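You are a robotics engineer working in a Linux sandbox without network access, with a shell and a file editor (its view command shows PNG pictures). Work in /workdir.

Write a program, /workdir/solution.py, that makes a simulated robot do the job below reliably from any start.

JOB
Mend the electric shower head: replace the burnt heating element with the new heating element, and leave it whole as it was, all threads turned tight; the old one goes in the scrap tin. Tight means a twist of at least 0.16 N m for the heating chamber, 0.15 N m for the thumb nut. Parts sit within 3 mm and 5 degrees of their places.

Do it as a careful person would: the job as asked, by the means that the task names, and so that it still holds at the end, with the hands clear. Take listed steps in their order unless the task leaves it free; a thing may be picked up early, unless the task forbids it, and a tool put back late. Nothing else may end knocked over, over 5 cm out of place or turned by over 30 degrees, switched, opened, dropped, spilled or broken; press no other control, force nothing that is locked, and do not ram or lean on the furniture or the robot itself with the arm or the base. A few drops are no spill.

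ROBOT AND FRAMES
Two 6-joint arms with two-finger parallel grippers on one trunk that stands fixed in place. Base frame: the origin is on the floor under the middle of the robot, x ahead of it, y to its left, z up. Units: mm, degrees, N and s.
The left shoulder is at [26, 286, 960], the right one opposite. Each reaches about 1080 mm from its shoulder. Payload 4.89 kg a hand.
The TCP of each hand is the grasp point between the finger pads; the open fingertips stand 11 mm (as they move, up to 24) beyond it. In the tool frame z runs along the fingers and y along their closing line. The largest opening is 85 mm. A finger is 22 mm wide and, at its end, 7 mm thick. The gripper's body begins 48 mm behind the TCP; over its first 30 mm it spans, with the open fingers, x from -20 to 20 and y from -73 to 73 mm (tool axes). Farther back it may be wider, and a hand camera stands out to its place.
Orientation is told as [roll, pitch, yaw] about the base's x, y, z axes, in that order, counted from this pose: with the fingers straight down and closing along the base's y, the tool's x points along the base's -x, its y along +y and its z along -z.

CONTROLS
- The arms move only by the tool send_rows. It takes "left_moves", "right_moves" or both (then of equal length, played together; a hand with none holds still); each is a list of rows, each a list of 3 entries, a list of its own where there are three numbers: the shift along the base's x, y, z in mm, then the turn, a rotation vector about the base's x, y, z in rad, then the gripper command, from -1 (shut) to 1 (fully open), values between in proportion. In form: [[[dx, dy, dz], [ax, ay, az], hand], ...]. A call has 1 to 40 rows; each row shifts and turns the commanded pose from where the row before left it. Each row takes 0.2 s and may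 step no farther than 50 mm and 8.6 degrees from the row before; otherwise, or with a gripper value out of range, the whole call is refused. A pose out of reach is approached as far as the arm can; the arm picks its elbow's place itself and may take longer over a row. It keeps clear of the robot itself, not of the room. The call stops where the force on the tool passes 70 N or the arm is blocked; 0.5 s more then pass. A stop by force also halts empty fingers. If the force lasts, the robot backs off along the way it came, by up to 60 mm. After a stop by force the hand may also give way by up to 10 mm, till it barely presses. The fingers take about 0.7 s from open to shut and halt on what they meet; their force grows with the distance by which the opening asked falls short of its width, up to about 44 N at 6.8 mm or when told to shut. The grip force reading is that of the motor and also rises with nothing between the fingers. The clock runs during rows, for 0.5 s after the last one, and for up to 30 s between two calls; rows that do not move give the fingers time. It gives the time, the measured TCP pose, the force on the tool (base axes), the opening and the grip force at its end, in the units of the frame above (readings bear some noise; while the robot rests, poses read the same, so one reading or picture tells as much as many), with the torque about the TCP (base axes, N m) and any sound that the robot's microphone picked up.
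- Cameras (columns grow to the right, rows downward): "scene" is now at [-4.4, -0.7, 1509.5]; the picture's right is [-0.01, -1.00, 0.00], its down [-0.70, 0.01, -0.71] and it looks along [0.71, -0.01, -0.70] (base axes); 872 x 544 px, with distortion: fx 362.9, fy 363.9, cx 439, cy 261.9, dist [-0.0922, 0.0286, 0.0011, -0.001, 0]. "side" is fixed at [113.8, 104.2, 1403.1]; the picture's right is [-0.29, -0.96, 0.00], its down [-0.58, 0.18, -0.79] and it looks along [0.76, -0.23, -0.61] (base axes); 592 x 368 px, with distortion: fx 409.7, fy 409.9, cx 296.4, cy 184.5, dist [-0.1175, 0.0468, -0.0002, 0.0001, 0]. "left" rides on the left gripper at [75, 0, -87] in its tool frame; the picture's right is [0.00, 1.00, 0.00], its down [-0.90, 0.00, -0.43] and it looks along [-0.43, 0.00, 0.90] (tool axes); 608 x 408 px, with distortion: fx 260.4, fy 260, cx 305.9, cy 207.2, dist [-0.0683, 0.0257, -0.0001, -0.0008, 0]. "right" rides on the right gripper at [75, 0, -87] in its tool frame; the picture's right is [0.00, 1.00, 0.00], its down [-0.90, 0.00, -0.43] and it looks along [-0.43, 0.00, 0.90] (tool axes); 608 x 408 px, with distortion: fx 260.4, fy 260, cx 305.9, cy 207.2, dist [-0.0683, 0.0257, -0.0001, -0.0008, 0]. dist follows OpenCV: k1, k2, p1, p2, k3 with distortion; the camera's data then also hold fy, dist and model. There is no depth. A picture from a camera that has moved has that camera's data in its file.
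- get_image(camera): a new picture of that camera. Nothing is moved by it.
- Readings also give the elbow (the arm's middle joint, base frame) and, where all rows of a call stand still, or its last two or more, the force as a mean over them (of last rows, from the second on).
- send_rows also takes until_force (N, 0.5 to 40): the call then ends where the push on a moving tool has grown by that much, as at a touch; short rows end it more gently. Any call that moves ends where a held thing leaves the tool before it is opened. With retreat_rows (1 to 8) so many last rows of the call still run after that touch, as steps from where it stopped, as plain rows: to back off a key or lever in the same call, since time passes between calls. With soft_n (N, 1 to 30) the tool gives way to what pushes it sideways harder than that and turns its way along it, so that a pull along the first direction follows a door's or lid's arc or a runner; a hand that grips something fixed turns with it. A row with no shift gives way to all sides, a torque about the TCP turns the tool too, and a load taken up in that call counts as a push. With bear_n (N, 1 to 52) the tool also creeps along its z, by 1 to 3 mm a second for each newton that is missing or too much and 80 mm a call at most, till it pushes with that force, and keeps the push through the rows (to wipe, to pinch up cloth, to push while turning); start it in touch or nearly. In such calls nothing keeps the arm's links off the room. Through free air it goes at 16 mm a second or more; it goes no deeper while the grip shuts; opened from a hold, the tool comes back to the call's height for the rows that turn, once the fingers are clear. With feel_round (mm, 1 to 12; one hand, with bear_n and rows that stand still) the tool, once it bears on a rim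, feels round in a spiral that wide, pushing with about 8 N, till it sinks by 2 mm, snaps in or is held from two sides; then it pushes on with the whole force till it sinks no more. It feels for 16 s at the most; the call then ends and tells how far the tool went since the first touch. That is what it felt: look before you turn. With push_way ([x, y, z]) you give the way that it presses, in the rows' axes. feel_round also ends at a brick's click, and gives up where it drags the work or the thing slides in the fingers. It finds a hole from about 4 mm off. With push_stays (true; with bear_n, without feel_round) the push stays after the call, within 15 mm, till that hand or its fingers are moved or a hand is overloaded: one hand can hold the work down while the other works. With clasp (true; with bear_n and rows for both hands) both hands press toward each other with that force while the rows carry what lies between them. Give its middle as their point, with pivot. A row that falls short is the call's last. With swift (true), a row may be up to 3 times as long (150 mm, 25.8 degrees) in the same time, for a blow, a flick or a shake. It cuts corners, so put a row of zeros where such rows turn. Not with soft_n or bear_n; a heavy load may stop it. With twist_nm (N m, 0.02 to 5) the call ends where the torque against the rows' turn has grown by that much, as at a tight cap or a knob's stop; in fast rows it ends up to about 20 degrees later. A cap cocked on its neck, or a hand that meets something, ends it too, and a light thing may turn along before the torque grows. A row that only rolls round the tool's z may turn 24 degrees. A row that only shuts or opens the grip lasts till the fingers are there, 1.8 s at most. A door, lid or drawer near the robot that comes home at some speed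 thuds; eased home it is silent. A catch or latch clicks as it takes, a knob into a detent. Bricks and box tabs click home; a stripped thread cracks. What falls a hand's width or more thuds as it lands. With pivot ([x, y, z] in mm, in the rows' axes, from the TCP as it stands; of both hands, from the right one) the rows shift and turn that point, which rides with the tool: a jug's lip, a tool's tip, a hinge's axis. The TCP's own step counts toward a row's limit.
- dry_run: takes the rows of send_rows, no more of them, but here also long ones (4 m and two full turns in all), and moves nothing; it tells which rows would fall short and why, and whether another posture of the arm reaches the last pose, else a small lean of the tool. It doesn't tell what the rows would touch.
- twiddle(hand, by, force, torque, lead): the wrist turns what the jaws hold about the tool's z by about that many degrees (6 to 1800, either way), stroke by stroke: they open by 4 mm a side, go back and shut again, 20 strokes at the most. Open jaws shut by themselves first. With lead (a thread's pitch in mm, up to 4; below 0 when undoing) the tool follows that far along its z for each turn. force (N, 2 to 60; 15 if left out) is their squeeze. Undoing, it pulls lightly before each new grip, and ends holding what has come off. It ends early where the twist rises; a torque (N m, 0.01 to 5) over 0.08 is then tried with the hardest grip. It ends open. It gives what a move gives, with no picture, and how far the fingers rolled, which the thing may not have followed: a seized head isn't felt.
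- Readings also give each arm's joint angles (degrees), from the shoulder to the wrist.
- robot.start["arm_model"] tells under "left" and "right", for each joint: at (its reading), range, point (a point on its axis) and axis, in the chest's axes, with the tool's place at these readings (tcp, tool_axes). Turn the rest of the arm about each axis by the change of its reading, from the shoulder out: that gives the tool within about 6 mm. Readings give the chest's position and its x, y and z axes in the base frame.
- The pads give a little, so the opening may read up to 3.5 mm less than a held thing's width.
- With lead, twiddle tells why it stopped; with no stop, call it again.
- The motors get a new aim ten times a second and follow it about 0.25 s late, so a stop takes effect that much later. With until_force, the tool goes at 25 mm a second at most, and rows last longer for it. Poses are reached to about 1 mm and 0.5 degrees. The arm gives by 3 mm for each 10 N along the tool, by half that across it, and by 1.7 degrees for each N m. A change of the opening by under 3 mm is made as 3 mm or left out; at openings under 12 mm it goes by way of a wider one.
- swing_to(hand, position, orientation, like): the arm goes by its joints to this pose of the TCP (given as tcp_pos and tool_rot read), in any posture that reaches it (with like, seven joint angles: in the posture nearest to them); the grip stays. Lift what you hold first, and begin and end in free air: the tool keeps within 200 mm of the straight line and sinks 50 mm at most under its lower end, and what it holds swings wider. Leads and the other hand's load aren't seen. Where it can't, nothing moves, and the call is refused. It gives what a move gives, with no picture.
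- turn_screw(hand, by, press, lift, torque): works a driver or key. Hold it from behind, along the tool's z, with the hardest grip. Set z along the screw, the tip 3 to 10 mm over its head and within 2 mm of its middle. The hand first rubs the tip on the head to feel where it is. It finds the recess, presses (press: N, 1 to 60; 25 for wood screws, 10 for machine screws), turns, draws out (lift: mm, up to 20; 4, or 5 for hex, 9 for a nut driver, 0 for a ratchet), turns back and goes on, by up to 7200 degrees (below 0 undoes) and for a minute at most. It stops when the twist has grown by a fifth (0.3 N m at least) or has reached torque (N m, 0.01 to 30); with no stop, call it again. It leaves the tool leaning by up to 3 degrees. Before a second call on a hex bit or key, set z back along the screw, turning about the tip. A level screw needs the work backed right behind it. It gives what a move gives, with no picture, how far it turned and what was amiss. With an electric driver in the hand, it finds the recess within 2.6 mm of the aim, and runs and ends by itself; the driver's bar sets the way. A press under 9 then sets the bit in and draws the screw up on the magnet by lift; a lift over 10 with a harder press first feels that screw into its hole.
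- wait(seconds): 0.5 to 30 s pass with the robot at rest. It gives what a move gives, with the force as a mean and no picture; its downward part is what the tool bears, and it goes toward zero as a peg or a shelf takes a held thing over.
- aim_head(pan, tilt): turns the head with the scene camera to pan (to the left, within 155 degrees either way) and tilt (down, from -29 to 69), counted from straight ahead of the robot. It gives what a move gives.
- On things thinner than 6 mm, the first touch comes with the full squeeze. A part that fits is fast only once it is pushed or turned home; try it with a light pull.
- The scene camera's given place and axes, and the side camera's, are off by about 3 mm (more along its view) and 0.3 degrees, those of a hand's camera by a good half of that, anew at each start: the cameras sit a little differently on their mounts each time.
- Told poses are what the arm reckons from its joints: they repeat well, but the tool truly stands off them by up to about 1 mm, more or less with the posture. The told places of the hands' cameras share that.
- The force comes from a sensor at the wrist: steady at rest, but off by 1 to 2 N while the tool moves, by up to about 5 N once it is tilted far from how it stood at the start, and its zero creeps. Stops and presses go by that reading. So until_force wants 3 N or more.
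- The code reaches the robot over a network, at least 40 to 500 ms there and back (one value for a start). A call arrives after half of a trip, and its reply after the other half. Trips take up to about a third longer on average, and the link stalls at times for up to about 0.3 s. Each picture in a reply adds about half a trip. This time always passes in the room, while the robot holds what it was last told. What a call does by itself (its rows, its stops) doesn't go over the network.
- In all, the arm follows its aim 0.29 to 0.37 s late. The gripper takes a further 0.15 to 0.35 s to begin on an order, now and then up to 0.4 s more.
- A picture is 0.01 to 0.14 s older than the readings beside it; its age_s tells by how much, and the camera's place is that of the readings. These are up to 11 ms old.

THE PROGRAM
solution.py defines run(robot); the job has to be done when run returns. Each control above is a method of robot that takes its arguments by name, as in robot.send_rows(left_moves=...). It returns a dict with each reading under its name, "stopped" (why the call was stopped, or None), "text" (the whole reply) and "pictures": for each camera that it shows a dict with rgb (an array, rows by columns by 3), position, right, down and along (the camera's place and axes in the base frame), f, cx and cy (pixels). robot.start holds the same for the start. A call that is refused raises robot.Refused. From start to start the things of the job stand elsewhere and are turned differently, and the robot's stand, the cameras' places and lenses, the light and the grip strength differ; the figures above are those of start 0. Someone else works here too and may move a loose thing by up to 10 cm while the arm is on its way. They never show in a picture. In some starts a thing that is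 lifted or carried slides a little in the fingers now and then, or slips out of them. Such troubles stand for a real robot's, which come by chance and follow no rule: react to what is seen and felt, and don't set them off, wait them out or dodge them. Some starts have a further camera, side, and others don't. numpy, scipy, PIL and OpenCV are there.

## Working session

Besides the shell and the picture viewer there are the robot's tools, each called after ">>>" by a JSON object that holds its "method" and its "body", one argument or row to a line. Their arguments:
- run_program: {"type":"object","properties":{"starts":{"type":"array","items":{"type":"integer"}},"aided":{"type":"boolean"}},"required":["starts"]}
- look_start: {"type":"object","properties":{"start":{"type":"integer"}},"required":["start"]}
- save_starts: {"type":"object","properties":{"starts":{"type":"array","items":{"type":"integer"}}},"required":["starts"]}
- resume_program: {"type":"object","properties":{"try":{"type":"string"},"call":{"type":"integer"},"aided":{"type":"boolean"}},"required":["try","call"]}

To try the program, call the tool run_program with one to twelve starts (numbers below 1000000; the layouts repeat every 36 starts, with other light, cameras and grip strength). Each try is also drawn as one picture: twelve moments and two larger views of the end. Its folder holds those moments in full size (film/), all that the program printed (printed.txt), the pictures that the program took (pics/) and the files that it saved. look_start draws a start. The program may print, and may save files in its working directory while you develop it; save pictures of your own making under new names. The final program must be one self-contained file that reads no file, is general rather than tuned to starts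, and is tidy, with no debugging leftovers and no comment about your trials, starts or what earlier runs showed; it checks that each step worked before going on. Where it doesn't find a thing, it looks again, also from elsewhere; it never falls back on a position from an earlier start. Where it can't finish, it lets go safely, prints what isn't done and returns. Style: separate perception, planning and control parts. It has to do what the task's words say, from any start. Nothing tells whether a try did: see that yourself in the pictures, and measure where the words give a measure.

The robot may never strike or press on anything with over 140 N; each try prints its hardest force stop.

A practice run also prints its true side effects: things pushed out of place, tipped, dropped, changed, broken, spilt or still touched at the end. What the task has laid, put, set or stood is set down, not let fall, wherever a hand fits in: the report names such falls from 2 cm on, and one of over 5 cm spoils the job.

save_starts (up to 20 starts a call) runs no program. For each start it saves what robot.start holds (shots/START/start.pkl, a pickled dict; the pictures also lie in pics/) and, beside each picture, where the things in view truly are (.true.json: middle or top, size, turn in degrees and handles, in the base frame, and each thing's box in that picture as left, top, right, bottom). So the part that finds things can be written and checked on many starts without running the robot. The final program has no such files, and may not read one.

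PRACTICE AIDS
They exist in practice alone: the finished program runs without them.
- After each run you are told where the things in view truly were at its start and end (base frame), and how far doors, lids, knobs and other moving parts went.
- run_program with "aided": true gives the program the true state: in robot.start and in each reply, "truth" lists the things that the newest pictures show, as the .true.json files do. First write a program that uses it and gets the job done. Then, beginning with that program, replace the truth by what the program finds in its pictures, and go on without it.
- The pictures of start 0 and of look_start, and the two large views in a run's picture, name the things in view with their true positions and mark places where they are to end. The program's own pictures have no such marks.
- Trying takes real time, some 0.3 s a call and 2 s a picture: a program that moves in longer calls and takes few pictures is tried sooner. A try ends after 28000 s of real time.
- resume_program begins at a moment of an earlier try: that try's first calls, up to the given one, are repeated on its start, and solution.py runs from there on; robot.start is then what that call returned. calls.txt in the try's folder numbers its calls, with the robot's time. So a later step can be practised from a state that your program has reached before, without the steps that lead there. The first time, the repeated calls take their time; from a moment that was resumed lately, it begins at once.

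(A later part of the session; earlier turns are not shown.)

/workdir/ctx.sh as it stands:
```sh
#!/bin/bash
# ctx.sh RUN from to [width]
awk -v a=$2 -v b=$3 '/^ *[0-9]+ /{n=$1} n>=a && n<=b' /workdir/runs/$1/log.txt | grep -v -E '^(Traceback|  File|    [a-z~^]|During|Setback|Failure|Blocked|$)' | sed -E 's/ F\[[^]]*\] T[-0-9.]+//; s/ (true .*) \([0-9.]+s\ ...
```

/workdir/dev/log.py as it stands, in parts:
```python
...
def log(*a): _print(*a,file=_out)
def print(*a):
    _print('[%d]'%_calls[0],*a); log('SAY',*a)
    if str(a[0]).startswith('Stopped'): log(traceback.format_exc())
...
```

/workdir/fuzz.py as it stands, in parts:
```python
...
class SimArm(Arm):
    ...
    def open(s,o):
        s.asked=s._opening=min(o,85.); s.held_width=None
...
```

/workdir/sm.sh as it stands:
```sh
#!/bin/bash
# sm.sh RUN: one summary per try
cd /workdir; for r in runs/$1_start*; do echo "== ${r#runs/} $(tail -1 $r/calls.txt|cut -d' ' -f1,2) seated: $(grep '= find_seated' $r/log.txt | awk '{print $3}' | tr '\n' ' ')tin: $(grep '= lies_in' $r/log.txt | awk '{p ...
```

>>> {"method": "run_program", "body": {
  "starts": [723,736,747,754,721,722,730,734,740,726,741,753],
  "aided": true
}}

```text
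start 723: the program ran to its end; ended at 886 s after 414 calls; force stops 0; side effects: none; picture: runs/038_start723/film.png
truly, at the start (base frame, mm): shower body middle [524.0, -545.0, 765.0], turned -33.0 degrees; spray face middle [538.0, -554.0, 814.0], turned -33.0 degrees; new heating element middle [555.0, -237.0, 775.0], turned -107.0 degrees; thumb nut middle [538.0, -554.0, 853.0], turned -33.0 degrees; scrap tin top [590.0, -760.0, 744.0], turned -94.0 degrees; spares block middle [555.0, -237.0, 750.0], turned -107.0 degrees; woven napkin middle [778.0, 23.0, 768.0], its own corners [[828.0, -6.0, 765.0], [743.0, 48.0, 740.0], [729.0, -45.0, 740.0], [869.0, -24.0, 740.0]], 23% lying open
truly, at the end (base frame, mm): shower body middle [527.0, -478.0, 765.0], turned -139.0 degrees; spray face middle [514.0, -488.0, 814.0], turned -148.0 degrees; seal ring middle [515.0, -488.0, 842.0], turned -150.0 degrees; new heating element middle [514.0, -489.0, 780.0], turned -139.0 degrees; heating chamber middle [514.0, -489.0, 804.0], turned -48.0 degrees; thumb nut middle [514.0, -489.0, 853.0], turned 0.0 degrees; burnt heating element middle [593.0, -745.0, 757.0], turned 66.0 degrees; scrap tin top [590.0, -760.0, 744.0], turned -94.0 degrees; spares block middle [555.0, -236.0, 750.0], turned -107.0 degrees; scrap tin middle [590.0, -760.0, 756.0], turned -94.0 degrees; leaflet middle [855.0, -507.0, 873.0], turned -87.0 degrees

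start 736: the program ran to its end; ended at 917 s after 451 calls; force stops 0; side effects: none; picture: runs/038_start736/film.png
truly, at the start (base frame, mm): shower body middle [605.0, -501.0, 765.0], turned -86.0 degrees; spray face middle [606.0, -518.0, 814.0], turned -86.0 degrees; seal ring middle [606.0, -518.0, 842.0], turned -86.0 degrees; new heating element middle [547.0, -252.0, 775.0], turned -85.0 degrees; thumb nut middle [606.0, -518.0, 853.0], turned -86.0 degrees; scrap tin top [601.0, -761.0, 744.0], turned -83.0 degrees; spares block middle [547.0, -252.0, 750.0], turned -85.0 degrees
truly, at the end (base frame, mm): shower body middle [531.0, -540.0, 765.0], turned -134.0 degrees; spray face middle [520.0, -551.0, 814.0], turned -141.0 degrees; seal ring middle [521.0, -551.0, 842.0], turned -162.0 degrees; new heating element middle [520.0, -552.0, 780.0], turned -136.0 degrees; heating chamber middle [520.0, -552.0, 804.0], turned 177.0 degrees; thumb nut middle [520.0, -552.0, 853.0], turned -173.0 degrees; burnt heating element middle [599.0, -751.0, 757.0], turned -112.0 degrees; scrap tin top [601.0, -761.0, 744.0], turned -83.0 degrees; scrap tin middle [601.0, -761.0, 756.0], turned -83.0 degrees; leaflet middle [841.0, -490.0, 873.0], turned -75.0 degrees; spares block middle [547.0, -253.0, 750.0], turned -85.0 degrees
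[360] Setback: the fingers missed the seal ring.
[368] Setback: the seal ring was not where it had been.

start 747: the program ran to its end; ended at 1049 s after 418 calls; force stops 0; side effects: none; picture: runs/038_start747/film.png
truly, at the start (base frame, mm): shower body middle [466.0, -571.0, 765.0], turned -108.0 degrees; spray face middle [461.0, -586.0, 814.0], turned -108.0 degrees; new heating element middle [531.0, -252.0, 775.0], turned -73.0 degrees; heating chamber middle [461.0, -586.0, 804.0], turned -108.0 degrees; thumb nut middle [461.0, -586.0, 853.0], turned -108.0 degrees; scrap tin top [526.0, -771.0, 744.0], turned -95.0 degrees; scrap tin middle [526.0, -771.0, 756.0], turned -95.0 degrees; leaflet middle [808.0, -494.0, 873.0], turned -88.0 degrees; spares block middle [531.0, -252.0, 750.0], turned -73.0 degrees; woven napkin middle [728.0, 23.0, 768.0], its own corners [[778.0, -6.0, 765.0], [693.0, 48.0, 740.0], [679.0, -45.0, 740.0], [819.0, -24.0, 740.0]], 23% lying open
truly, at the end (base frame, mm): shower body middle [473.0, -555.0, 765.0], turned -45.0 degrees; spray face middle [485.0, -567.0, 814.0], turned -58.0 degrees; seal ring middle [485.0, -567.0, 842.0], turned -60.0 degrees; new heating element middle [485.0, -567.0, 780.0], turned -44.0 degrees; heating chamber middle [485.0, -567.0, 804.0], turned -7.0 degrees; thumb nut middle [485.0, -567.0, 853.0], turned -95.0 degrees; burnt heating element middle [530.0, -728.0, 756.0], turned 83.0 degrees; scrap tin top [525.0, -771.0, 744.0], turned -95.0 degrees; scrap tin middle [525.0, -771.0, 756.0], turned -95.0 degrees; leaflet middle [808.0, -494.0, 873.0], turned -88.0 degrees; spares block middle [531.0, -252.0, 750.0], turned -73.0 degrees

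start 754: the program ran to its end; ended at 998 s after 429 calls; force stops 0; side effects: none; picture: runs/038_start754/film.png
truly, at the start (base frame, mm): shower body middle [476.0, -541.0, 765.0], turned -98.0 degrees; spray face middle [474.0, -557.0, 814.0], turned -98.0 degrees; new heating element middle [583.0, -247.0, 775.0], turned -75.0 degrees; thumb nut middle [474.0, -557.0, 853.0], turned -98.0 degrees; scrap tin top [586.0, -776.0, 744.0], turned -123.0 degrees; spares block middle [583.0, -247.0, 750.0], turned -75.0 degrees; woven napkin middle [778.0, 23.0, 768.0], its own corners [[828.0, -6.0, 765.0], [743.0, 48.0, 740.0], [729.0, -45.0, 740.0], [869.0, -24.0, 740.0]], 23% lying open
truly, at the end (base frame, mm): shower body middle [595.0, -464.0, 765.0], turned -138.0 degrees; spray face middle [583.0, -475.0, 814.0], turned -149.0 degrees; seal ring middle [583.0, -475.0, 842.0], turned -153.0 degrees; new heating element middle [583.0, -475.0, 780.0], turned -138.0 degrees; heating chamber middle [583.0, -475.0, 804.0], turned 3.0 degrees; thumb nut middle [583.0, -475.0, 853.0], turned -17.0 degrees; scrap tin top [586.0, -776.0, 744.0], turned -123.0 degrees; leaflet middle [859.0, -496.0, 873.0], turned -99.0 degrees; spares block middle [583.0, -247.0, 750.0], turned -75.0 degrees; scrap tin middle [586.0, -776.0, 756.0], turned -123.0 degrees

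start 721: the program ran to its end; ended at 959 s after 427 calls; force stops 0; side effects: none; picture: runs/038_start721/film.png
truly, at the start (base frame, mm): shower body middle [652.0, -88.0, 765.0], turned 8.0 degrees; spray face middle [668.0, -86.0, 814.0], turned 8.0 degrees; seal ring middle [668.0, -86.0, 842.0], turned 8.0 degrees; new heating element middle [618.0, 138.0, 775.0], turned -52.0 degrees; thumb nut middle [668.0, -86.0, 853.0], turned 8.0 degrees; scrap tin top [990.0, -245.0, 744.0], turned -53.0 degrees; spares block middle [618.0, 138.0, 750.0], turned -52.0 degrees
truly, at the end (base frame, mm): shower body middle [870.0, -134.0, 765.0], turned -91.0 degrees; spray face middle [869.0, -150.0, 814.0], turned -98.0 degrees; seal ring middle [869.0, -151.0, 842.0], turned -102.0 degrees; new heating element middle [869.0, -151.0, 780.0], turned -91.0 degrees; heating chamber middle [869.0, -151.0, 804.0], turned 27.0 degrees; thumb nut middle [869.0, -151.0, 853.0], turned 45.0 degrees; burnt heating element middle [994.0, -272.0, 756.0], turned -77.0 degrees; scrap tin top [990.0, -245.0, 744.0], turned -53.0 degrees; scrap tin middle [990.0, -245.0, 756.0], turned -53.0 degrees; woven napkin middle [570.0, 460.0, 768.0], its own corners [[625.0, 475.0, 765.0], [527.0, 453.0, 740.0], [583.0, 377.0, 740.0], [668.0, 491.0, 740.0]], 23% lying open; leaflet middle [984.0, 160.0, 873.0], turned -27.0 degrees; spares block middle [618.0, 138.0, 750.0], turned -52.0 degrees

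start 722: the program ran to its end; ended at 853 s after 424 calls; force stops 0; side effects: none; picture: runs/038_start722/film.png
truly, at the start (base frame, mm): shower body middle [835.0, -119.0, 765.0], turned -113.0 degrees; spray face middle [828.0, -134.0, 814.0], turned -113.0 degrees; seal ring middle [828.0, -134.0, 842.0], turned -113.0 degrees; new heating element middle [655.0, 90.0, 775.0], turned -64.0 degrees; thumb nut middle [828.0, -134.0, 853.0], turned -113.0 degrees; scrap tin top [1018.0, -255.0, 744.0], turned -67.0 degrees; spares block middle [655.0, 90.0, 750.0], turned -64.0 degrees; woven napkin middle [605.0, 425.0, 768.0], its own corners [[661.0, 440.0, 765.0], [562.0, 417.0, 740.0], [618.0, 342.0, 740.0], [703.0, 456.0, 740.0]], 23% lying open
truly, at the end (base frame, mm): shower body middle [877.0, -165.0, 765.0], turned -111.0 degrees; spray face middle [871.0, -180.0, 814.0], turned -120.0 degrees; seal ring middle [871.0, -181.0, 842.0], turned -134.0 degrees; new heating element middle [871.0, -181.0, 780.0], turned -111.0 degrees; heating chamber middle [871.0, -181.0, 804.0], turned 13.0 degrees; thumb nut middle [871.0, -181.0, 853.0], turned 30.0 degrees; burnt heating element middle [1014.0, -242.0, 757.0], turned 96.0 degrees; scrap tin top [1018.0, -255.0, 744.0], turned -67.0 degrees; scrap tin middle [1018.0, -255.0, 756.0], turned -67.0 degrees; leaflet middle [1005.0, 100.0, 873.0], turned -50.0 degrees; woven napkin middle [605.0, 425.0, 768.0], its own corners [[661.0, 440.0, 765.0], [562.0, 417.0, 740.0], [618.0, 342.0, 740.0], [703.0, 456.0, 740.0]], 23% lying open; spares block middle [655.0, 90.0, 750.0], turned -64.0 degrees

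start 730: the program ran to its end; ended at 975 s after 423 calls; force stops 0; side effects: none; picture: runs/038_start730/film.png
truly, at the start (base frame, mm): shower body middle [744.0, -82.0, 765.0], turned -1.0 degrees; spray face middle [760.0, -82.0, 814.0], turned -1.0 degrees; seal ring middle [760.0, -82.0, 842.0], turned -1.0 degrees; new heating element middle [655.0, 77.0, 775.0], turned -29.0 degrees; thumb nut middle [760.0, -82.0, 853.0], turned -1.0 degrees; scrap tin top [1023.0, -250.0, 744.0], turned -31.0 degrees; spares block middle [655.0, 77.0, 750.0], turned -29.0 degrees; woven napkin middle [605.0, 425.0, 768.0], its own corners [[661.0, 440.0, 765.0], [562.0, 417.0, 740.0], [618.0, 342.0, 740.0], [703.0, 456.0, 740.0]], 23% lying open
truly, at the end (base frame, mm): shower body middle [795.0, -76.0, 765.0], turned -114.0 degrees; spray face middle [789.0, -92.0, 814.0], turned -123.0 degrees; seal ring middle [788.0, -91.0, 842.0], turned -118.0 degrees; new heating element middle [788.0, -91.0, 780.0], turned -112.0 degrees; heating chamber middle [788.0, -91.0, 804.0], turned 9.0 degrees; thumb nut middle [788.0, -91.0, 853.0], turned 16.0 degrees; burnt heating element middle [1011.0, -243.0, 757.0], turned 126.0 degrees; scrap tin top [1023.0, -250.0, 744.0], turned -31.0 degrees; spares block middle [655.0, 77.0, 750.0], turned -29.0 degrees; scrap tin middle [1023.0, -250.0, 756.0], turned -31.0 degrees; woven napkin middle [605.0, 425.0, 768.0], its own corners [[661.0, 440.0, 765.0], [562.0, 417.0, 740.0], [618.0, 342.0, 740.0], [703.0, 456.0, 740.0]], 23% lying open; leaflet middle [1032.0, 107.0, 873.0], turned -42.0 degrees

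start 734: the program ran to its end; ended at 894 s after 429 calls; force stops 0; side effects: none; picture: runs/038_start734/film.png
truly, at the start (base frame, mm): shower body middle [837.0, -203.0, 765.0], turned -11.0 degrees; spray face middle [854.0, -206.0, 814.0], turned -11.0 degrees; seal ring middle [854.0, -206.0, 842.0], turned -11.0 degrees; new heating element middle [671.0, 108.0, 775.0], turned -54.0 degrees; thumb nut middle [854.0, -206.0, 853.0], turned -11.0 degrees; scrap tin top [1070.0, -241.0, 744.0], turned -25.0 degrees; spares block middle [671.0, 108.0, 750.0], turned -54.0 degrees; woven napkin middle [640.0, 460.0, 768.0], its own corners [[696.0, 475.0, 765.0], [598.0, 453.0, 740.0], [654.0, 377.0, 740.0], [738.0, 491.0, 740.0]], 23% lying open
truly, at the end (base frame, mm): shower body middle [840.0, -22.0, 765.0], turned -100.0 degrees; spray face middle [837.0, -38.0, 814.0], turned -116.0 degrees; seal ring middle [837.0, -38.0, 842.0], turned -120.0 degrees; new heating element middle [837.0, -38.0, 780.0], turned -102.0 degrees; heating chamber middle [837.0, -38.0, 804.0], turned -10.0 degrees; thumb nut middle [837.0, -38.0, 853.0], turned 144.0 degrees; burnt heating element middle [1068.0, -244.0, 757.0], turned 142.0 degrees; scrap tin top [1070.0, -241.0, 744.0], turned -25.0 degrees; leaflet middle [1067.0, 120.0, 873.0], turned -44.0 degrees; spares block middle [670.0, 108.0, 750.0], turned -54.0 degrees; woven napkin middle [640.0, 460.0, 768.0], its own corners [[696.0, 475.0, 765.0], [598.0, 453.0, 740.0], [654.0, 377.0, 740.0], [738.0, 491.0, 740.0]], 23% lying open; scrap tin middle [1070.0, -241.0, 756.0], turned -25.0 degrees

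start 740: the program ran to its end; ended at 992 s after 450 calls; force stops 0; side effects: none; picture: runs/038_start740/film.png
truly, at the start (base frame, mm): shower body middle [809.0, 12.0, 765.0], turned 4.0 degrees; spray face middle [825.0, 13.0, 814.0], turned 4.0 degrees; seal ring middle [825.0, 13.0, 842.0], turned 4.0 degrees; new heating element middle [637.0, 167.0, 775.0], turned -49.0 degrees; thumb nut middle [825.0, 13.0, 853.0], turned 4.0 degrees; scrap tin top [1033.0, -208.0, 744.0], turned -39.0 degrees; spares block middle [637.0, 167.0, 750.0], turned -49.0 degrees; woven napkin middle [605.0, 496.0, 768.0], its own corners [[661.0, 510.0, 765.0], [562.0, 488.0, 740.0], [618.0, 413.0, 740.0], [703.0, 526.0, 740.0]], 23% lying open
truly, at the end (base frame, mm): shower body middle [872.0, -106.0, 765.0], turned 18.0 degrees; spray face middle [888.0, -101.0, 814.0], turned 13.0 degrees; seal ring middle [888.0, -100.0, 842.0], turned -10.0 degrees; new heating element middle [888.0, -101.0, 780.0], turned 20.0 degrees; heating chamber middle [888.0, -101.0, 804.0], turned -92.0 degrees; thumb nut middle [888.0, -101.0, 853.0], turned 155.0 degrees; burnt heating element middle [1026.0, -206.0, 757.0], turned -32.0 degrees; scrap tin top [1033.0, -208.0, 744.0], turned -39.0 degrees; scrap tin middle [1033.0, -208.0, 756.0], turned -39.0 degrees; leaflet middle [1035.0, 159.0, 873.0], turned -48.0 degrees; woven napkin middle [605.0, 496.0, 768.0], its own corners [[661.0, 510.0, 765.0], [562.0, 488.0, 740.0], [618.0, 413.0, 740.0], [703.0, 526.0, 740.0]], 23% lying open; spares block middle [637.0, 167.0, 750.0], turned -49.0 degrees
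[317] Setback: the sieve disc was not where it had been.
[323] Setback: what the right hand held has slipped out.

start 726: the program ran to its end; ended at 820 s after 411 calls; force stops 0; side effects: none; picture: runs/038_start726/film.png
truly, at the start (base frame, mm): shower body middle [757.0, -24.0, 765.0], turned 24.0 degrees; spray face middle [772.0, -17.0, 814.0], turned 24.0 degrees; new heating element middle [623.0, 121.0, 775.0], turned -63.0 degrees; thumb nut middle [772.0, -17.0, 853.0], turned 24.0 degrees; scrap tin top [989.0, -231.0, 744.0], turned -66.0 degrees; spares block middle [623.0, 121.0, 750.0], turned -63.0 degrees; woven napkin middle [570.0, 460.0, 768.0], its own corners [[625.0, 475.0, 765.0], [527.0, 453.0, 740.0], [583.0, 377.0, 740.0], [668.0, 491.0, 740.0]], 23% lying open
truly, at the end (base frame, mm): shower body middle [759.0, -81.0, 765.0], turned -105.0 degrees; spray face middle [755.0, -97.0, 814.0], turned -111.0 degrees; seal ring middle [755.0, -97.0, 842.0], turned -112.0 degrees; new heating element middle [755.0, -97.0, 780.0], turned -106.0 degrees; heating chamber middle [755.0, -97.0, 804.0], turned 6.0 degrees; thumb nut middle [755.0, -97.0, 853.0], turned 82.0 degrees; burnt heating element middle [986.0, -233.0, 757.0], turned 103.0 degrees; scrap tin top [989.0, -231.0, 744.0], turned -66.0 degrees; spares block middle [623.0, 121.0, 750.0], turned -63.0 degrees; woven napkin middle [570.0, 460.0, 768.0], its own corners [[625.0, 475.0, 765.0], [527.0, 453.0, 740.0], [583.0, 377.0, 740.0], [668.0, 491.0, 740.0]], 23% lying open; scrap tin middle [989.0, -231.0, 756.0], turned -66.0 degrees; leaflet middle [993.0, 155.0, 873.0], turned -50.0 degrees

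start 741: the program ran to its end; ended at 902 s after 432 calls; force stops 0; side effects: none; picture: runs/038_start741/film.png
truly, at the start (base frame, mm): shower body middle [810.0, -169.0, 765.0], turned -36.0 degrees; spray face middle [823.0, -179.0, 814.0], turned -36.0 degrees; seal ring middle [823.0, -179.0, 842.0], turned -36.0 degrees; new heating element middle [604.0, 173.0, 775.0], turned -42.0 degrees; thumb nut middle [823.0, -179.0, 853.0], turned -36.0 degrees; scrap tin top [1004.0, -174.0, 744.0], turned -38.0 degrees; spares block middle [604.0, 173.0, 750.0], turned -42.0 degrees
truly, at the end (base frame, mm): shower body middle [731.0, 6.0, 765.0], turned -61.0 degrees; spray face middle [739.0, -9.0, 814.0], turned -69.0 degrees; new heating element middle [739.0, -9.0, 780.0], turned -60.0 degrees; heating chamber middle [739.0, -9.0, 804.0], turned 14.0 degrees; thumb nut middle [739.0, -9.0, 853.0], turned 52.0 degrees; burnt heating element middle [997.0, -180.0, 757.0], turned 141.0 degrees; scrap tin top [1004.0, -174.0, 744.0], turned -38.0 degrees; spares block middle [604.0, 173.0, 750.0], turned -42.0 degrees; leaflet middle [975.0, 224.0, 873.0], turned -52.0 degrees; woven napkin middle [570.0, 531.0, 768.0], its own corners [[625.0, 546.0, 765.0], [527.0, 523.0, 740.0], [583.0, 448.0, 740.0], [668.0, 562.0, 740.0]], 23% lying open; scrap tin middle [1004.0, -174.0, 756.0], turned -38.0 degrees

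start 753: the program ran to its end; ended at 906 s after 426 calls; force stops 0; side effects: none; picture: runs/038_start753/film.png
truly, at the start (base frame, mm): shower body middle [782.0, -92.0, 765.0], turned 8.0 degrees; spray face middle [798.0, -90.0, 814.0], turned 8.0 degrees; new heating element middle [590.0, 192.0, 775.0], turned -54.0 degrees; thumb nut middle [798.0, -90.0, 853.0], turned 8.0 degrees; scrap tin top [1021.0, -158.0, 744.0], turned -53.0 degrees; spares block middle [590.0, 192.0, 750.0], turned -54.0 degrees
truly, at the end (base frame, mm): shower body middle [703.0, -15.0, 765.0], turned -101.0 degrees; spray face middle [701.0, -32.0, 814.0], turned -105.0 degrees; seal ring middle [700.0, -31.0, 842.0], turned -118.0 degrees; new heating element middle [700.0, -31.0, 780.0], turned -101.0 degrees; heating chamber middle [700.0, -31.0, 804.0], turned 53.0 degrees; thumb nut middle [700.0, -31.0, 853.0], turned 32.0 degrees; burnt heating element middle [998.0, -125.0, 756.0], turned -62.0 degrees; scrap tin top [1021.0, -159.0, 744.0], turned -53.0 degrees; spares block middle [590.0, 192.0, 750.0], turned -54.0 degrees; woven napkin middle [570.0, 531.0, 768.0], its own corners [[625.0, 546.0, 765.0], [527.0, 523.0, 740.0], [583.0, 448.0, 740.0], [668.0, 562.0, 740.0]], 23% lying open; leaflet middle [1001.0, 205.0, 873.0], turned -48.0 degrees; scrap tin middle [1021.0, -159.0, 756.0], turned -53.0 degrees
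```

```bash
cd /workdir; ./sm.sh 038; for r in runs/038*; do echo $r $(grep FAKE $r/log.txt) fetch $(grep -c fetch_head $r/log.txt) shift $(grep -c shift_head $r/log.txt); done; grep 'NOW burnt' runs/038_start754/log.txt | tail -2 | cut -c1-250; cat /tmp/fzg.out | grep -v -E '^warn.*(carried|drew) [0-9]+ mm -?[0-9]+ deg$'
```

```text
== 038_start721 427 958.5 seated: 0.7 -0.4 1.1 0.3 -0.7 -0.9 tin: T None:  wind 0 pecks 6 nut T0.28 n11; chamber T0.28 n5;  pop,snap, 0say 0stop
== 038_start722 424 852.8 seated: 0.2 0.3 0.4 0.3 0.4 -0.5 tin: T None:  wind 0 pecks 6 nut T0.28 n12; chamber T0.29 n4;  pop,snap, 0say 0stop
== 038_start723 414 885.5 seated: 1.4 0.0 0.5 0.3 -0.0 -0.6 tin: T None:  wind 0 pecks 8 nut T0.28 n13; chamber T0.30 n4;  pop,snap, 0say 0stop
== 038_start726 411 820.4 seated: -0.5 0.3 0.5 0.7 0.2 -0.6 tin: T None:  wind 0 pecks 6 nut T0.27 n14; chamber T0.27 n5;  pop,snap, 0say 0stop
== 038_start730 423 974.5 seated: -0.0 -0.3 0.9 -0.3 -0.3 None 0.5 tin: T None: seat, wind 2 pecks 7 nut T0.27 n12; chamber T0.28 n4;  pop,snap, 0say 0stop
== 038_start734 429 894.0 seated: 0.6 0.6 1.2 -0.2 1.0 -1.7 tin: T None:  wind 4 pecks 8 nut T0.26 n15; chamber T0.26 n4;  pop,snap, 0say 0stop
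== 038_start736 451 917.4 seated: 0.7 0.1 0.8 -0.1 1.4 0.0 tin: T None: near, wind 3 pecks 7 nut T0.27 n9; chamber T0.29 n4;  pop,snap, 2say 0stop
== 038_start740 450 991.4 seated: 0.9 -0.5 1.3 -0.0 -0.8 -0.0 tin: T None: near, wind 2 pecks 6 nut T0.15 n6; chamber T0.29 n5;  pop,snap,thudSTOPstoppedinrow, 2say 1stop
== 038_start741 432 901.4 seated: 1.3 -0.1 1.6 -0.2 0.8 -0.4 tin: T None:  wind 0 pecks 7 nut T0.27 n11; chamber T0.27 n4;  pop,snap, 0say 0stop
== 038_start747 418 1048.7 seated: 0.7 0.5 1.1 0.7 0.5 1.3 tin: T None:  wind 0 pecks 6 nut T0.24 n18; chamber T0.24 n3;  pop,snap, 0say 0stop
== 038_start753 426 906.4 seated: 0.6 1.3 1.2 0.3 1.4 -1.8 tin: T None:  wind 8 pecks 7 nut T0.26 n8; chamber T0.30 n5;  pop,snap, 0say 0stop
== 038_start754 429 997.9 seated: -0.9 1.6 1.3 0.2 -0.3 -0.3 tin: T None:  wind 0 pecks 7 nut T0.28 n9; chamber T0.25 n4;  pop,snap, 0say 0stop
runs/038_start721 FAKE relayout [ 654. -209.] -46 [ 885. -150.] True fetch 8 shift 0
runs/038_start722 FAKE relayout [ 638. -219.] -65 [ 902. -181.] True fetch 8 shift 0
runs/038_start723 FAKE relayout [ 510. -264.] -49 [ 514. -487.] False fetch 0 shift 0
runs/038_start726 FAKE relayout [ 525. -261.] -59 [757. -96.] False fetch 0 shift 0
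runs/038_start730 FAKE relayout [ 504. -226.] -67 [802. -91.] True fetch 8 shift 0
runs/038_start734 FAKE relayout [ 506. -199.] -54 [858. -39.] True fetch 8 shift 0
runs/038_start736 FAKE relayout [ 573. -258.] -66 [ 520. -550.] True fetch 9 shift 0
runs/038_start740 FAKE relayout [ 634. -212.] 64 [ 904. -102.] True fetch 10 shift 10
runs/038_start741 FAKE relayout [ 499. -263.] -15 [737. -7.] False fetch 0 shift 0
runs/038_start747 FAKE relayout [ 590. -243.] 46 [ 485. -567.] False fetch 0 shift 0
runs/038_start753 FAKE relayout [ 490. -304.] -55 [701. -31.] False fetch 0 shift 0
runs/038_start754 FAKE relayout [ 499. -192.] -72 [ 586. -476.] True fetch 8 shift 0
229 PIC d048 right burnt:scrap/see_in_tin | NOW burnt heating element [583.0,-775.0,757.0] tilt 90 yaw 55.0
    121 ok        29 warn 
warn 2007 L25 -45 [ -78. -728.] [ 502. -226.] -49 50s 1114 carried 16 mm 0 deg | moved heating chamber [ 809. -223.]>[ 897. -198.]
warn 2008 L26 -45 [ -78. -728.] [ 579. -189.] -71 161s 1046 carried 15 mm 24 deg | moved head [831. -82.]>[783. -30.]
warn 2015 L33 -45 [ -28. -779.] [ 654. -204.] 53 11s 1184 carried 16 mm 1 deg | moved spray face [764.  42.]>[837.  69.] | slip: lean 15   
warn 2021 L5 -45 [ -77. -779.] [ 607. -180.] 58 14s 1256 drew 33 mm 0 deg | moved seal ring [804.   8.]>[710.  39.]
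warn 2022 L6 -45 [ -78. -728.] [ 663. -173.] -39 8s 982 drew 30 mm 0 deg | moved head [ 886. -131.]>[ 833. -205.]
warn 2027 L11 -45 [ -78. -728.] [ 474. -343.] -20 13s 1055 moved head [ 662. -118.]>[ 726. -135.] | right has no free way. @chamber:pick_up
warn 2046 L25 -45 [ -78. -728.] [ 508. -205.] -59 13s 891 carried 15 mm 12 deg | moved head [770. -44.]>[696.  14.]
warn 2052 L14 -45 [-127. -778.] [ 486. -198.] -53 6s 1192 carried 16 mm 0 deg | moved heating chamber [564.  12.]>[520.  80.]
warn 2055 L25 -45 [ -78. -728.] [ 664. -257.] -70 12s 979 carried 16 mm 13 deg | moved head [ 842. -192.]>[ 759. -167.]
warn 2065 L1 -45 [ -78. -728.] [ 546. -190.] -70 27s 1291 carried 1 mm 36 deg | moved spray face [630. -62.]>[574.  18.]
warn 2069 L5 -45 [ -77. -779.] [ 615. -190.] -35 7s 1152 drew 30 mm 0 deg | moved block [645. 141.]>[584. 153.]
warn 2078 L14 -45 [-127. -778.] [ 651. -254.] -31 5s 1136 carried 15 mm 0 deg | moved block [678. 103.]>[688. 171.]
warn 2084 L20 -45 [ -77. -779.] [ 621. -169.] 52 75s 1378 drew 47 mm 0 deg | drew 15 mm 0 deg | moved sieve disc [747.  78.]>[649.  62.]
warn 2086 L34 -90 [  23. -778.] [ 501. -169.] -71 10s 1105 carried 1 mm 24 deg | moved spray face [ 452. -527.]>[ 488. -608.]
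warn 2105 L27 -90 [  23. -728.] [ 514. -315.] 61 13s 1371 moved seal ring [ 412. -599.]>[ 345. -531.] | drew 30 mm 0 deg | slip: lean 15     | slip: lean 15     
warn 2109 L31 -45 [-177. -678.] [ 561. -190.] -70 7s 1122 carried 1 mm 14 deg | moved seal ring [ 783. -250.]>[ 716. -224.]
warn 2112 L0 -45 [ -78. -728.] [ 635. -174.] 24 10s 1221 carried 14 mm -0 deg | moved block [591. 106.]>[616.  22.]
warn 2120 L8 -45 [ -78. -728.] [ 553. -203.] -69 23s 1107 carried 15 mm 11 deg | moved seal ring [696. -50.]>[ 641. -125.]
warn 2142 L25 -45 [ -78. -728.] [ 463. -199.] -60 7s 1135 carried 0 mm 11 deg | moved tin [1011. -229.]>[1080. -201.]
warn 2147 L30 -45 [ -78. -728.] [ 501. -220.] -72 7s 1117 carried 14 mm -1 deg | moved heating chamber [ 695. -182.]>[ 639. -212.]
```

```bash
cd /workdir && ./ctx.sh 038_start736 352 384 210
```

```text
352 719 face:put_on/leave_fitted/let_go R n2 g45 > p[519.0,-552.5,852.9] y95 w44.8
353 720 face:put_on/leave_fitted/let_go/rise R n3 d[0.0,0.0,45.1] g45 > p[519.0,-552.7,898.1] y95 w44.8
354 PIC d063 right face:put_on/leave_fitted/see_seated | NOW spray face [519.0,-552.0,814.0] tilt 0 yaw -134.0
    = find_seated -0.1 (0.0s)
355 721 ring:pick_up R n2 g47 > p[518.7,-552.3,897.9] y95 w48.0
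356 724 ring:pick_up/over_part/hover R n9 d[47.4,-94.7,-98.0] g47 > p[566.4,-647.3,800.1] y95 w48.0
357 PIC d064 right ring:pick_up/over_part/hover | NOW seal ring [570.0,-647.0,744.0] tilt 0 yaw 168.0
    = find_near Spot(569.0,-647.6,-12.9) true seal ring [570.0,-647.0] 168.0
358 726 ring:pick_up/close_on R n7 d[1.9,-0.2,-33.6] g47 unti=8.0 > p[569.0,-646.9,766.2] y95 w48.0
359 728 ring:pick_up/close_on R n2 g18 > p[568.9,-647.1,766.9] y95 w18.1
360 729 ring:pick_up/close_on R n2 g39 > p[568.9,-647.1,766.9] y95 w38.8
SAY Setback: the fingers missed the seal ring.
361 732 get_clear/rise R n10 d[0.0,0.0,147.6] g39 > p[568.4,-647.7,915.1] y94 w38.8
362 733 ring:pick_up R n2 g47 > p[569.2,-646.9,913.8] y94 w46.8
363 735 ring:pick_up/over_part/hover R n4 d[0.0,0.0,-114.0] w[0,0,30] g47 > p[568.5,-647.5,800.6] y125 w46.8
364 PIC d065 right ring:pick_up/over_part/hover | NOW seal ring [658.0,-632.0,744.0] tilt 0 yaw 161.0
    = find_near None (0.0s)
365 740 ring:pick_up/over_part/seek_part/seek R n22 d[-27.4,12.2,160.0] w[0,0,-149] g47 > p[540.8,-635.0,959.7] y-24 w46.8
366 PIC d066 right ring:pick_up/over_part/seek_part/seek
    = find_part Spot(658.7,-632.9,-0.0) true seal ring [658.0,-632.0] 161.0
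367 744 ring:pick_up/over_part/seek_part/seek/find R n10 d[116.8,32.5,0.0] w[0,0,-65] g47 > p[657.7,-602.3,959.2] y-90 w46.8
368 PIC d067 right ring:pick_up/over_part/seek_part/seek/find
    = find_part Spot(657.7,-632.8,-2.7) true seal ring [658.0,-632.0] 161.0
SAY Setback: the seal ring was not where it had been.
369 749 ring:pick_up/over_part/hover R n14 d[-0.7,-30.0,-160.0] w[0,0,60] g47 > p[657.3,-632.2,799.7] y-30 w46.8
370 PIC d068 right ring:pick_up/over_part/hover
    = find_near Spot(657.8,-632.4,-2.7) true seal ring [658.0,-632.0] 161.0
371 751 ring:pick_up/close_on R n7 d[0.1,0.4,-33.6] g47 unti=8.0 > p[656.6,-631.5,766.3] y-30 w46.8
372 753 ring:pick_up/close_on R n2 g18 > p[656.6,-631.5,766.4] y-30 w21.1
373 754 ring:pick_up R n3 d[0.0,0.0,16.0] g18 > p[656.7,-631.3,781.7] y-30 w21.1
374 757 ring:put_on/over_head R n11 d[-137.9,79.1,116.1] w[0,0,49] g18 > p[518.9,-552.3,897.7] y19 w20.9
375 PIC d069 right ring:put_on/over_head | HELD foot [-1.1,-0.2,25.7] tilt 1 spin -170
    = find_held foot[-1.5,-0.0,25.3] (0.0s)
376 759 ring:put_on/lower_into_place R n3 g18 > p[519.3,-552.4,897.8] y19 w20.9
377 760 ring:put_on/lower_into_place R n2 d[-0.1,0.0,-7.1] g18 unti=6.0 > p[519.3,-552.3,891.6] y19 w20.9
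378 761 ring:put_on/lower_into_place R n1 d[0.0,0.0,-5.0] g18 > p[519.4,-552.3,886.5] y19 w20.9
379 763 ring:put_on/lower_into_place R n13 d[0.0,0.0,-32.0] g18 unti=4.0 > p[519.7,-552.3,864.2] y19 w22.8 TOUCH
380 765 ring:put_on/leave_fitted/let_go R n2 g39 > p[519.8,-552.2,864.2] y19 w39.2
381 766 ring:put_on/leave_fitted/let_go/rise R n2 d[0.0,0.0,33.8] g39 > p[519.1,-552.2,898.3] y19 w39.2
382 PIC d070 right ring:put_on/leave_fitted/see_seated | NOW seal ring [521.0,-552.0,842.0] tilt 0 yaw -151.0
    = find_seated 1.4 (0.0s)
383 768 nut:pick_up R n2 g49 > p[519.2,-552.2,898.1] y19 w49.1
384 770 nut:pick_up/over_part/hover R n9 d[-95.4,49.0,-92.0] w[0,0,-15] g49 > p[424.1,-503.5,805.9] y4 w49.1
```

```bash
cd /workdir && awk '/^ *[0-9]+ /{n=$1} n>=392' runs/038_start740/log.txt | sed -E 's/> p\[[^,]*,[^,]*,/z/' | cut -c1-170 | tail -62; echo; grep -E 'fetch_head|shift_head' runs/038_start740/log.txt | cut -c1-180
```

```text
392 853 nut:put_on/lower_into_place R n1 d[-0.0,0.2,-4.4] g0 unti=6.0 z892.5] y178 F[-0.1,0.3,0.0] T-0.01 w24.7
393 854 nut:put_on/lower_into_place R n1 d[0.0,0.0,-5.0] g0 z887.4] y178 F[0.2,0.0,-0.4] T0.00 w24.7
394 856 nut:put_on/lower_into_place R n8 d[0.0,0.0,-19.0] g0 unti=4.0 z879.1] y178 F[0.3,0.4,0.0] T-0.02 w24.7 TOUCH
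395 862 nut:put_on/lower_into_place/catch_thread R n24 w[0,0,-332] g0 bear=4.0 twis=0.11 z878.2] y-154 F[2.7,0.6,3.3] T0.02 w24.7
396 863 nut:put_on/lower_into_place/catch_thread R n4 d[0.0,0.0,1.5] g0 z878.2] y-154 F[1.6,0.6,2.4] T-0.02 w24.7
397 865 nut:put_on/lower_into_place/catch_thread R n4 d[0.0,0.0,1.5] g0 z878.3] y-154 F[0.9,0.4,-2.4] T-0.02 w24.7
398 866 nut:put_on/lower_into_place/catch_thread R n4 d[0.0,0.0,1.5] g0 z878.7] y-154 F[0.4,0.4,-4.8] T-0.02 w24.7
399 868 nut:put_on/lower_into_place/catch_thread R n4 d[0.0,0.0,-1.8] g0 z878.3] y-154 F[2.5,0.0,-1.5] T-0.01 w24.7
400 870 nut:put_on/screw_on/regrip R n2 g39 z878.4] y-154 F[0.9,0.3,-0.4] T-0.01 w38.9
401 874 nut:put_on/screw_on/regrip R n16 w[0,0,332] g39 z878.3] y179 F[0.1,0.2,-0.1] T0.00 w38.9
402 875 nut:put_on/screw_on/regrip R n3 g39 z878.7] y179 F[0.2,0.7,-0.2] T0.01 w38.9
403 876 nut:put_on/screw_on/regrip/close_on R n1 d[1.0,-0.9,0.7] g39 unti=8.0 z879.8] y179 F[0.0,0.7,-0.3] T0.00 w38.9
404 878 nut:put_on/screw_on/regrip/close_on R n2 g0 z880.0] y178 F[-0.2,2.7,0.1] T-0.03 w25.7
405 884 nut:put_on/screw_on R n24 d[0.0,0.0,-1.2] w[0,0,-332] g0 twis=0.11 z879.2] y-154 F[0.7,1.9,0.1] T-0.04 w25.7
406 887 nut:put_on/screw_on/regrip R n2 g39 z879.3] y-154 F[0.4,0.8,-0.6] T0.01 w39.6
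407 891 nut:put_on/screw_on/regrip R n16 w[0,0,332] g39 z879.3] y178 F[-0.3,0.2,-1.1] T-0.02 w39.6
408 892 nut:put_on/screw_on/regrip R n3 g39 z879.5] y178 F[-0.2,0.2,-0.7] T-0.02 w39.6
409 893 nut:put_on/screw_on/regrip/close_on R n1 d[0.1,0.2,-1.4] g39 unti=8.0 z878.1] y178 F[-0.1,0.1,-0.2] T-0.01 w39.6
410 895 nut:put_on/screw_on/regrip/close_on R n2 g0 z878.4] y178 F[0.1,1.5,0.3] T-0.01 w25.9
411 901 nut:put_on/screw_on R n24 d[0.0,0.0,-1.2] w[0,0,-332] g0 twis=0.11 z877.3] y-153 F[-0.8,1.2,-0.2] T-0.02 w25.9
412 904 nut:put_on/screw_on/regrip R n2 g39 z878.0] y-153 F[0.4,0.9,-0.4] T-0.02 w38.9
413 908 nut:put_on/screw_on/regrip R n16 w[0,0,332] g39 z877.9] y178 F[-0.2,0.9,-0.9] T0.00 w38.9
414 909 nut:put_on/screw_on/regrip R n3 g39 z877.8] y178 F[-0.3,1.0,-0.8] T0.00 w38.9
415 910 nut:put_on/screw_on/regrip/close_on R n1 g39 unti=8.0 z877.8] y178 F[-0.2,0.9,-0.8] T0.00 w38.9
416 912 nut:put_on/screw_on/regrip/close_on R n2 g0 z877.9] y178 F[-0.2,1.4,-0.1] T0.00 w25.9
417 918 nut:put_on/screw_on R n24 d[0.0,0.0,-1.2] w[0,0,-332] g0 twis=0.11 z877.1] y-153 F[-0.2,1.2,-2.0] T0.02 w25.9
418 921 nut:put_on/screw_on/regrip R n2 g39 z878.4] y-153 F[0.0,0.7,0.1] T-0.02 w40.1
419 925 nut:put_on/screw_on/regrip R n16 w[0,0,332] g39 z877.8] y178 F[0.0,1.1,-0.1] T0.00 w40.1
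420 926 nut:put_on/screw_on/regrip R n3 g39 z877.5] y178 F[0.2,0.8,-0.7] T-0.01 w40.1
421 927 nut:put_on/screw_on/regrip/close_on R n1 d[0.1,-0.3,-2.8] g39 unti=8.0 z875.2] y178 F[0.4,0.9,-0.6] T-0.01 w40.1
422 929 nut:put_on/screw_on/regrip/close_on R n2 g0 z875.5] y178 F[0.4,1.8,0.2] T-0.01 w25.2
423 936 nut:put_on/screw_on R n24 d[0.0,0.0,-1.2] w[0,0,-332] g0 twis=0.11 z874.3] y-153 F[0.3,1.5,-0.2] T-0.02 w25.2
424 939 nut:put_on/screw_on/regrip R n2 g39 z875.4] y-153 F[0.4,0.2,0.1] T0.00 w39.1
425 943 nut:put_on/screw_on/regrip R n16 w[0,0,332] g39 z875.2] y179 F[-0.1,1.0,-0.1] T0.01 w39.1
426 944 nut:put_on/screw_on/regrip R n3 g39 z875.2] y178 F[0.2,0.9,0.1] T0.01 w39.1
427 945 nut:put_on/screw_on/regrip/close_on R n1 g39 unti=8.0 z875.1] y178 F[-0.2,0.9,-0.1] T0.01 w39.1
428 947 nut:put_on/screw_on/regrip/close_on R n2 g0 z875.3] y178 F[0.3,1.7,-0.1] T-0.01 w24.7
429 952 nut:put_on/screw_on R n24 d[0.0,0.0,-1.2] w[0,0,-332] g0 twis=0.11 z874.3] y-154 F[0.4,1.9,-0.4] T0.01 w24.7
430 954 nut:put_on/screw_on/regrip R n2 g39 z875.4] y-154 F[0.4,1.0,-0.6] T-0.02 w39.1
431 958 nut:put_on/screw_on/regrip R n16 w[0,0,332] g39 z875.3] y178 F[0.2,0.6,-0.3] T-0.02 w39.1
432 960 nut:put_on/screw_on/regrip R n3 g39 z875.1] y178 F[0.0,0.6,-0.5] T-0.01 w39.1
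433 960 nut:put_on/screw_on/regrip/close_on R n1 d[-0.1,0.2,-2.1] g39 unti=8.0 z873.0] y178 F[-0.4,-0.1,0.1] T-0.02 w39.1
434 962 nut:put_on/screw_on/regrip/close_on R n2 g0 z872.8] y178 F[0.3,1.2,0.5] T0.00 w25.7
435 966 nut:put_on/screw_on R n24 d[0.0,0.0,-1.2] w[0,0,-332] g0 twis=0.11 z872.5] y-8 F[-0.4,1.1,-0.2] T-0.12 w24.7 TWIST
436 967 nut:put_on/screw_on/tighten R n4 w[0,0,-3] g0 z872.4] y-10 F[0.0,0.6,0.0] T0.08 w24.7
437 969 nut:put_on/screw_on/tighten R n4 w[0,0,-3] g0 z872.4] y-13 F[0.0,0.6,0.0] T0.09 w24.7
438 971 nut:put_on/screw_on/tighten R n4 w[0,0,-3] g0 z872.4] y-16 F[0.7,0.1,-0.1] T0.14 w24.7
439 972 nut:put_on/screw_on/tighten R n4 w[0,0,-3] g0 z872.4] y-19 F[0.1,-0.1,-0.3] T0.15 w24.7
440 974 nut:put_on/screw_on/tighten R n4 w[0,0,-3] g0 z872.4] y-22 F[0.4,0.5,-0.3] T0.23 w24.7
441 975 nut:put_on/screw_on/tighten R n4 w[0,0,-3] g0 z872.4] y-25 F[0.6,0.3,-0.7] T0.15 w24.7
442 977 nut:put_on/leave_fitted/let_go R n2 g41 z872.4] y-26 F[0.8,0.3,-0.6] T0.00 w40.8
443 978 nut:put_on/leave_fitted/let_go/rise R n2 d[0.0,0.0,29.5] g41 z901.7] y-26 F[0.0,0.7,-1.1] T0.00 w40.8
444 PIC d074 right nut:put_on/leave_fitted/see_seated | NOW thumb nut [888.0,-101.0,853.0] tilt 0 yaw 155.0
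    = find_seated -0.0 (0.0s)
445 980 withdraw/get_clear/rise R n2 d[0.0,0.0,16.0] g41 z918.0] y-26 F[0.3,0.6,-0.7] T-0.01 w40.8
446 982 withdraw/release_head L n2 g40 z775.6] y40 F[-1.3,-1.0,1.2] T0.12 w40.3
447 984 withdraw/release_head L n10 d[-67.6,5.6,119.1] g40 z894.1] y40 F[-0.9,-1.0,2.2] T0.11 w40.3
448 986 withdraw/release_head L n1 d[-0.2,-0.5,1.6] g40 z896.2] y39 F[-0.3,-0.4,2.0] T0.04 w40.3
449 990 withdraw/release_head/go_left L n17 d[-281.4,540.4,184.3] w[15,48,-25] g40 z1080.8] y-0 F[-0.3,0.1,0.3] T0.00 w40.3
450 991 withdraw/rise R n3 d[0.0,0.0,42.0] g41 z960.0] y-26 F[-0.7,-0.4,-0.8] T-0.02 w40.8

61 160 nut:take_off/over_head/fetch_head/shift_head R n1 d[1.3,0.2,0.0] g43 > p[888.0,-240.5,960.2] y12 F[-0.5,0.1,-0.5] T-0.01 w43.7
62 161 nut:take_off/over_head/fetch_head/shift_head/near_pipe L n2 g40 > p[449.4,420.3,1080.2] y0 F[-0.3,0.8,0.7] T-0.01 w39.6
63 167 nut:take_off/over_head/fetch_head/shift_head/near_pipe L n25 d[301.4,-573.7,-183.1] w[76,-25,-143] g40 > p[751.3,-153.0,896.4] y-162 F[-0.5,-1.0,1.9] T0.09 w39.6
64 174 nut:take_off/over_head/fetch_head/shift_head/close_on_pipe L n28 d[63.4,21.4,-120.2] g40 unti=12.0 > p[816.1,-130.6,775.4] y-161 F[-0.5,-0.9,1.8] T0.09 w39.6
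65 175 nut:take_off/over_head/fetch_head/shift_head/close_on_pipe L n2 g0 > p[816.0,-130.5,775.6] y-161 F[-0.3,-0.8,2.1] T0.10 w20.9
66 177 nut:take_off/over_head/fetch_head/shift_head L n4 d[-15.0,0.0,0.0] g0 > p[800.6,-129.9,775.6] y-162 F[1.0,-2.2,3.1] T0.15 w20.9
67 179 nut:take_off/over_head/fetch_head/shift_head/release_head L n2 g40 > p[800.6,-129.9,775.5] y-162 F[0.0,-1.6,2.3] T0.17 w40.3
68 182 nut:take_off/over_head/fetch_head/shift_head/release_head L n10 d[-63.1,-21.4,120.5] g40 > p[737.4,-151.1,895.9] y-162 F[-0.3,-1.4,1.4] T0.12 w40.3
69 187 nut:take_off/over_head/fetch_head/shift_head/release_head/go_left L n23 d[-288.0,572.0,184.1] w[-75,25,143] g40 > p[448.7,420.8,1081.3] y0 F[-0.8,0.3,0.2] T0.00 w40.3
70 188 nut:take_off/over_head/fetch_head/shift_head/release_head/go_left L n1 d[1.3,-0.8,-1.3] g40 > p[450.7,419.8,1079.2] y0 F[-0.2,0.3,-0.6] T0.00 w40.3
```

```bash
cd /workdir && cat > t_tight.py <<'EOF'
import glob,re,numpy as np,pickle
S={'nut':[],'chamber':[]}
for f in sorted(glob.glob('runs/0[23]*/log.txt')):
    z=0; cur=None
    for l in open(f):
        m=re.search(r' T(-?[0-9.]+) w',l)
        if not m: continue
        if 'regrip R n3 g' in l: z=float(m.group(1))
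        if '/tighten R' in l:
            p=l.split()[2].split(':')[0]
            if cur is None: cur=[]; S[p].append((f.split('/')[1],cur))
            cur.append(round(float(m.group(1))-z,2))
        elif 'tighten' not in l: cur=None
pickle.dump(S,open('v/tight.pkl','wb'))
for p in S:
    res=[]; sl=[]
    for n,c in S[p]:
        if len(c)>=6:
            k=np.polyfit(range(len(c)),c,1); r=np.array(c)-np.polyval(k,range(len(c))); res.append(r.std(ddof=2)); sl.append((k[0],np.polyval(k,len(c)-1),n,c))
    print(p,len(S[p]),'len',np.percentile([len(c) for n,c in S[p]],[0,10,50,90,100]))
    if res:
        print(' noise',np.percentile(res,[10,50,90,100]).round(3),'slope',np.percentile([s[0] for s in sl],[0,10,50,90,100]).round(3))
        for s in sorted(sl,key=lambda s:s[1])[:12]: print('  %.3f %.3f'%s[:2],s[2],s[3])
for n,c in S['chamber'][::6]: print(n,c)
EOF
python3 t_tight.py
```

```text
nut 111 len [ 4.  8. 12. 16. 22.]
 noise [0.013 0.019 0.032 0.064] slope [0.004 0.011 0.016 0.019 0.023]
  0.004 0.163 022_start0 [0.06, 0.09, 0.09, 0.13, 0.13, 0.13, 0.15, 0.16, 0.16, 0.15, 0.1, 0.1, 0.06, -0.03, 0.1, 0.22, 0.22, 0.25]
  0.007 0.186 030_start522 [0.07, 0.07, 0.08, 0.1, 0.11, 0.13, 0.13, 0.12, 0.1, 0.08, 0.08, 0.0, 0.11, 0.16, 0.16, 0.2, 0.18, 0.19, 0.26]
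  0.007 0.198 022_start18 [0.1, 0.11, 0.13, 0.13, 0.15, 0.12, 0.11, 0.11, 0.06, 0.08, 0.15, 0.2, 0.18, 0.17, 0.2, 0.19, 0.25]
  0.007 0.202 029_start468 [0.07, 0.08, 0.09, 0.11, 0.13, 0.16, 0.15, 0.18, 0.17, 0.22, 0.22, 0.23, 0.19, 0.16, 0.16, 0.12]
  0.022 0.206 038_start740 [0.09, 0.1, 0.15, 0.16, 0.24, 0.16]
  0.010 0.206 038_start747 [0.1, 0.08, 0.05, 0.05, 0.06, -0.02, 0.07, 0.1, 0.1, 0.13, 0.15, 0.13, 0.15, 0.17, 0.18, 0.16, 0.2, 0.26]
  0.014 0.208 034_start601 [0.08, 0.1, 0.11, 0.14, 0.12, 0.15, 0.16, 0.17, 0.16, 0.25]
  0.014 0.208 027_start445 [0.04, 0.04, 0.05, 0.05, 0.06, 0.07, 0.09, 0.11, 0.12, 0.15, 0.15, 0.16, 0.16, 0.19, 0.25]
  0.011 0.210 027_start450 [0.07, 0.07, 0.12, 0.12, 0.18, 0.16, 0.15, -0.02, 0.1, 0.17, 0.18, 0.21, 0.22, 0.25]
  0.009 0.212 020_start108 [0.1, 0.09, 0.11, 0.13, 0.11, 0.1, 0.08, 0.02, 0.01, 0.11, 0.15, 0.17, 0.16, 0.21, 0.18, 0.19, 0.24, 0.26]
  0.019 0.213 026_start421 [0.07, 0.05, 0.08, 0.09, 0.1, 0.12, 0.14, 0.15, 0.19, 0.26]
  0.013 0.214 026_start410 [0.07, 0.07, 0.07, 0.09, 0.12, 0.15, 0.14, 0.14, 0.17, 0.16, 0.17, 0.18, 0.25]
chamber 118 len [2. 3. 4. 5. 6.]
 noise [0.018 0.018 0.018 0.018] slope [0.026 0.026 0.026 0.026 0.026]
  0.026 0.273 026_start426 [0.13, 0.17, 0.2, 0.25, 0.24, 0.26]
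020_start108 [0.21, 0.22, 0.27]
020_start19 [0.16, 0.2, 0.23, 0.25, 0.3]
021_start201 [0.2, 0.24, 0.26]
021_start207 [0.22, 0.23, 0.25, 0.29]
022_start1 [0.16, 0.19, 0.24, 0.26]
022_start20 [0.15, 0.17, 0.22, 0.25, 0.28]
023_start7 [0.18, 0.21, 0.25, 0.28]
025_start315 [0.17, 0.19, 0.22, 0.25, 0.28]
026_start398 [0.18, 0.22, 0.24, 0.28]
026_start421 [0.14, 0.17, 0.21, 0.24, 0.28]
027_start440 [0.22, 0.23, 0.26]
027_start448 [0.16, 0.18, 0.23, 0.25, 0.27]
029_start460 [0.17, 0.19, 0.25, 0.25, 0.28]
029_start468 [0.18, 0.2, 0.24, 0.27]
030_start523 [0.17, 0.2, 0.23, 0.28]
033_start444 [0.16, 0.19, 0.22, 0.25, 0.28]
034_start602 [0.22, 0.23, 0.26]
034_start608 [0.19, 0.22, 0.26]
038_start723 [0.21, 0.23, 0.24, 0.3]
038_start741 [0.17, 0.18, 0.21, 0.27]
```

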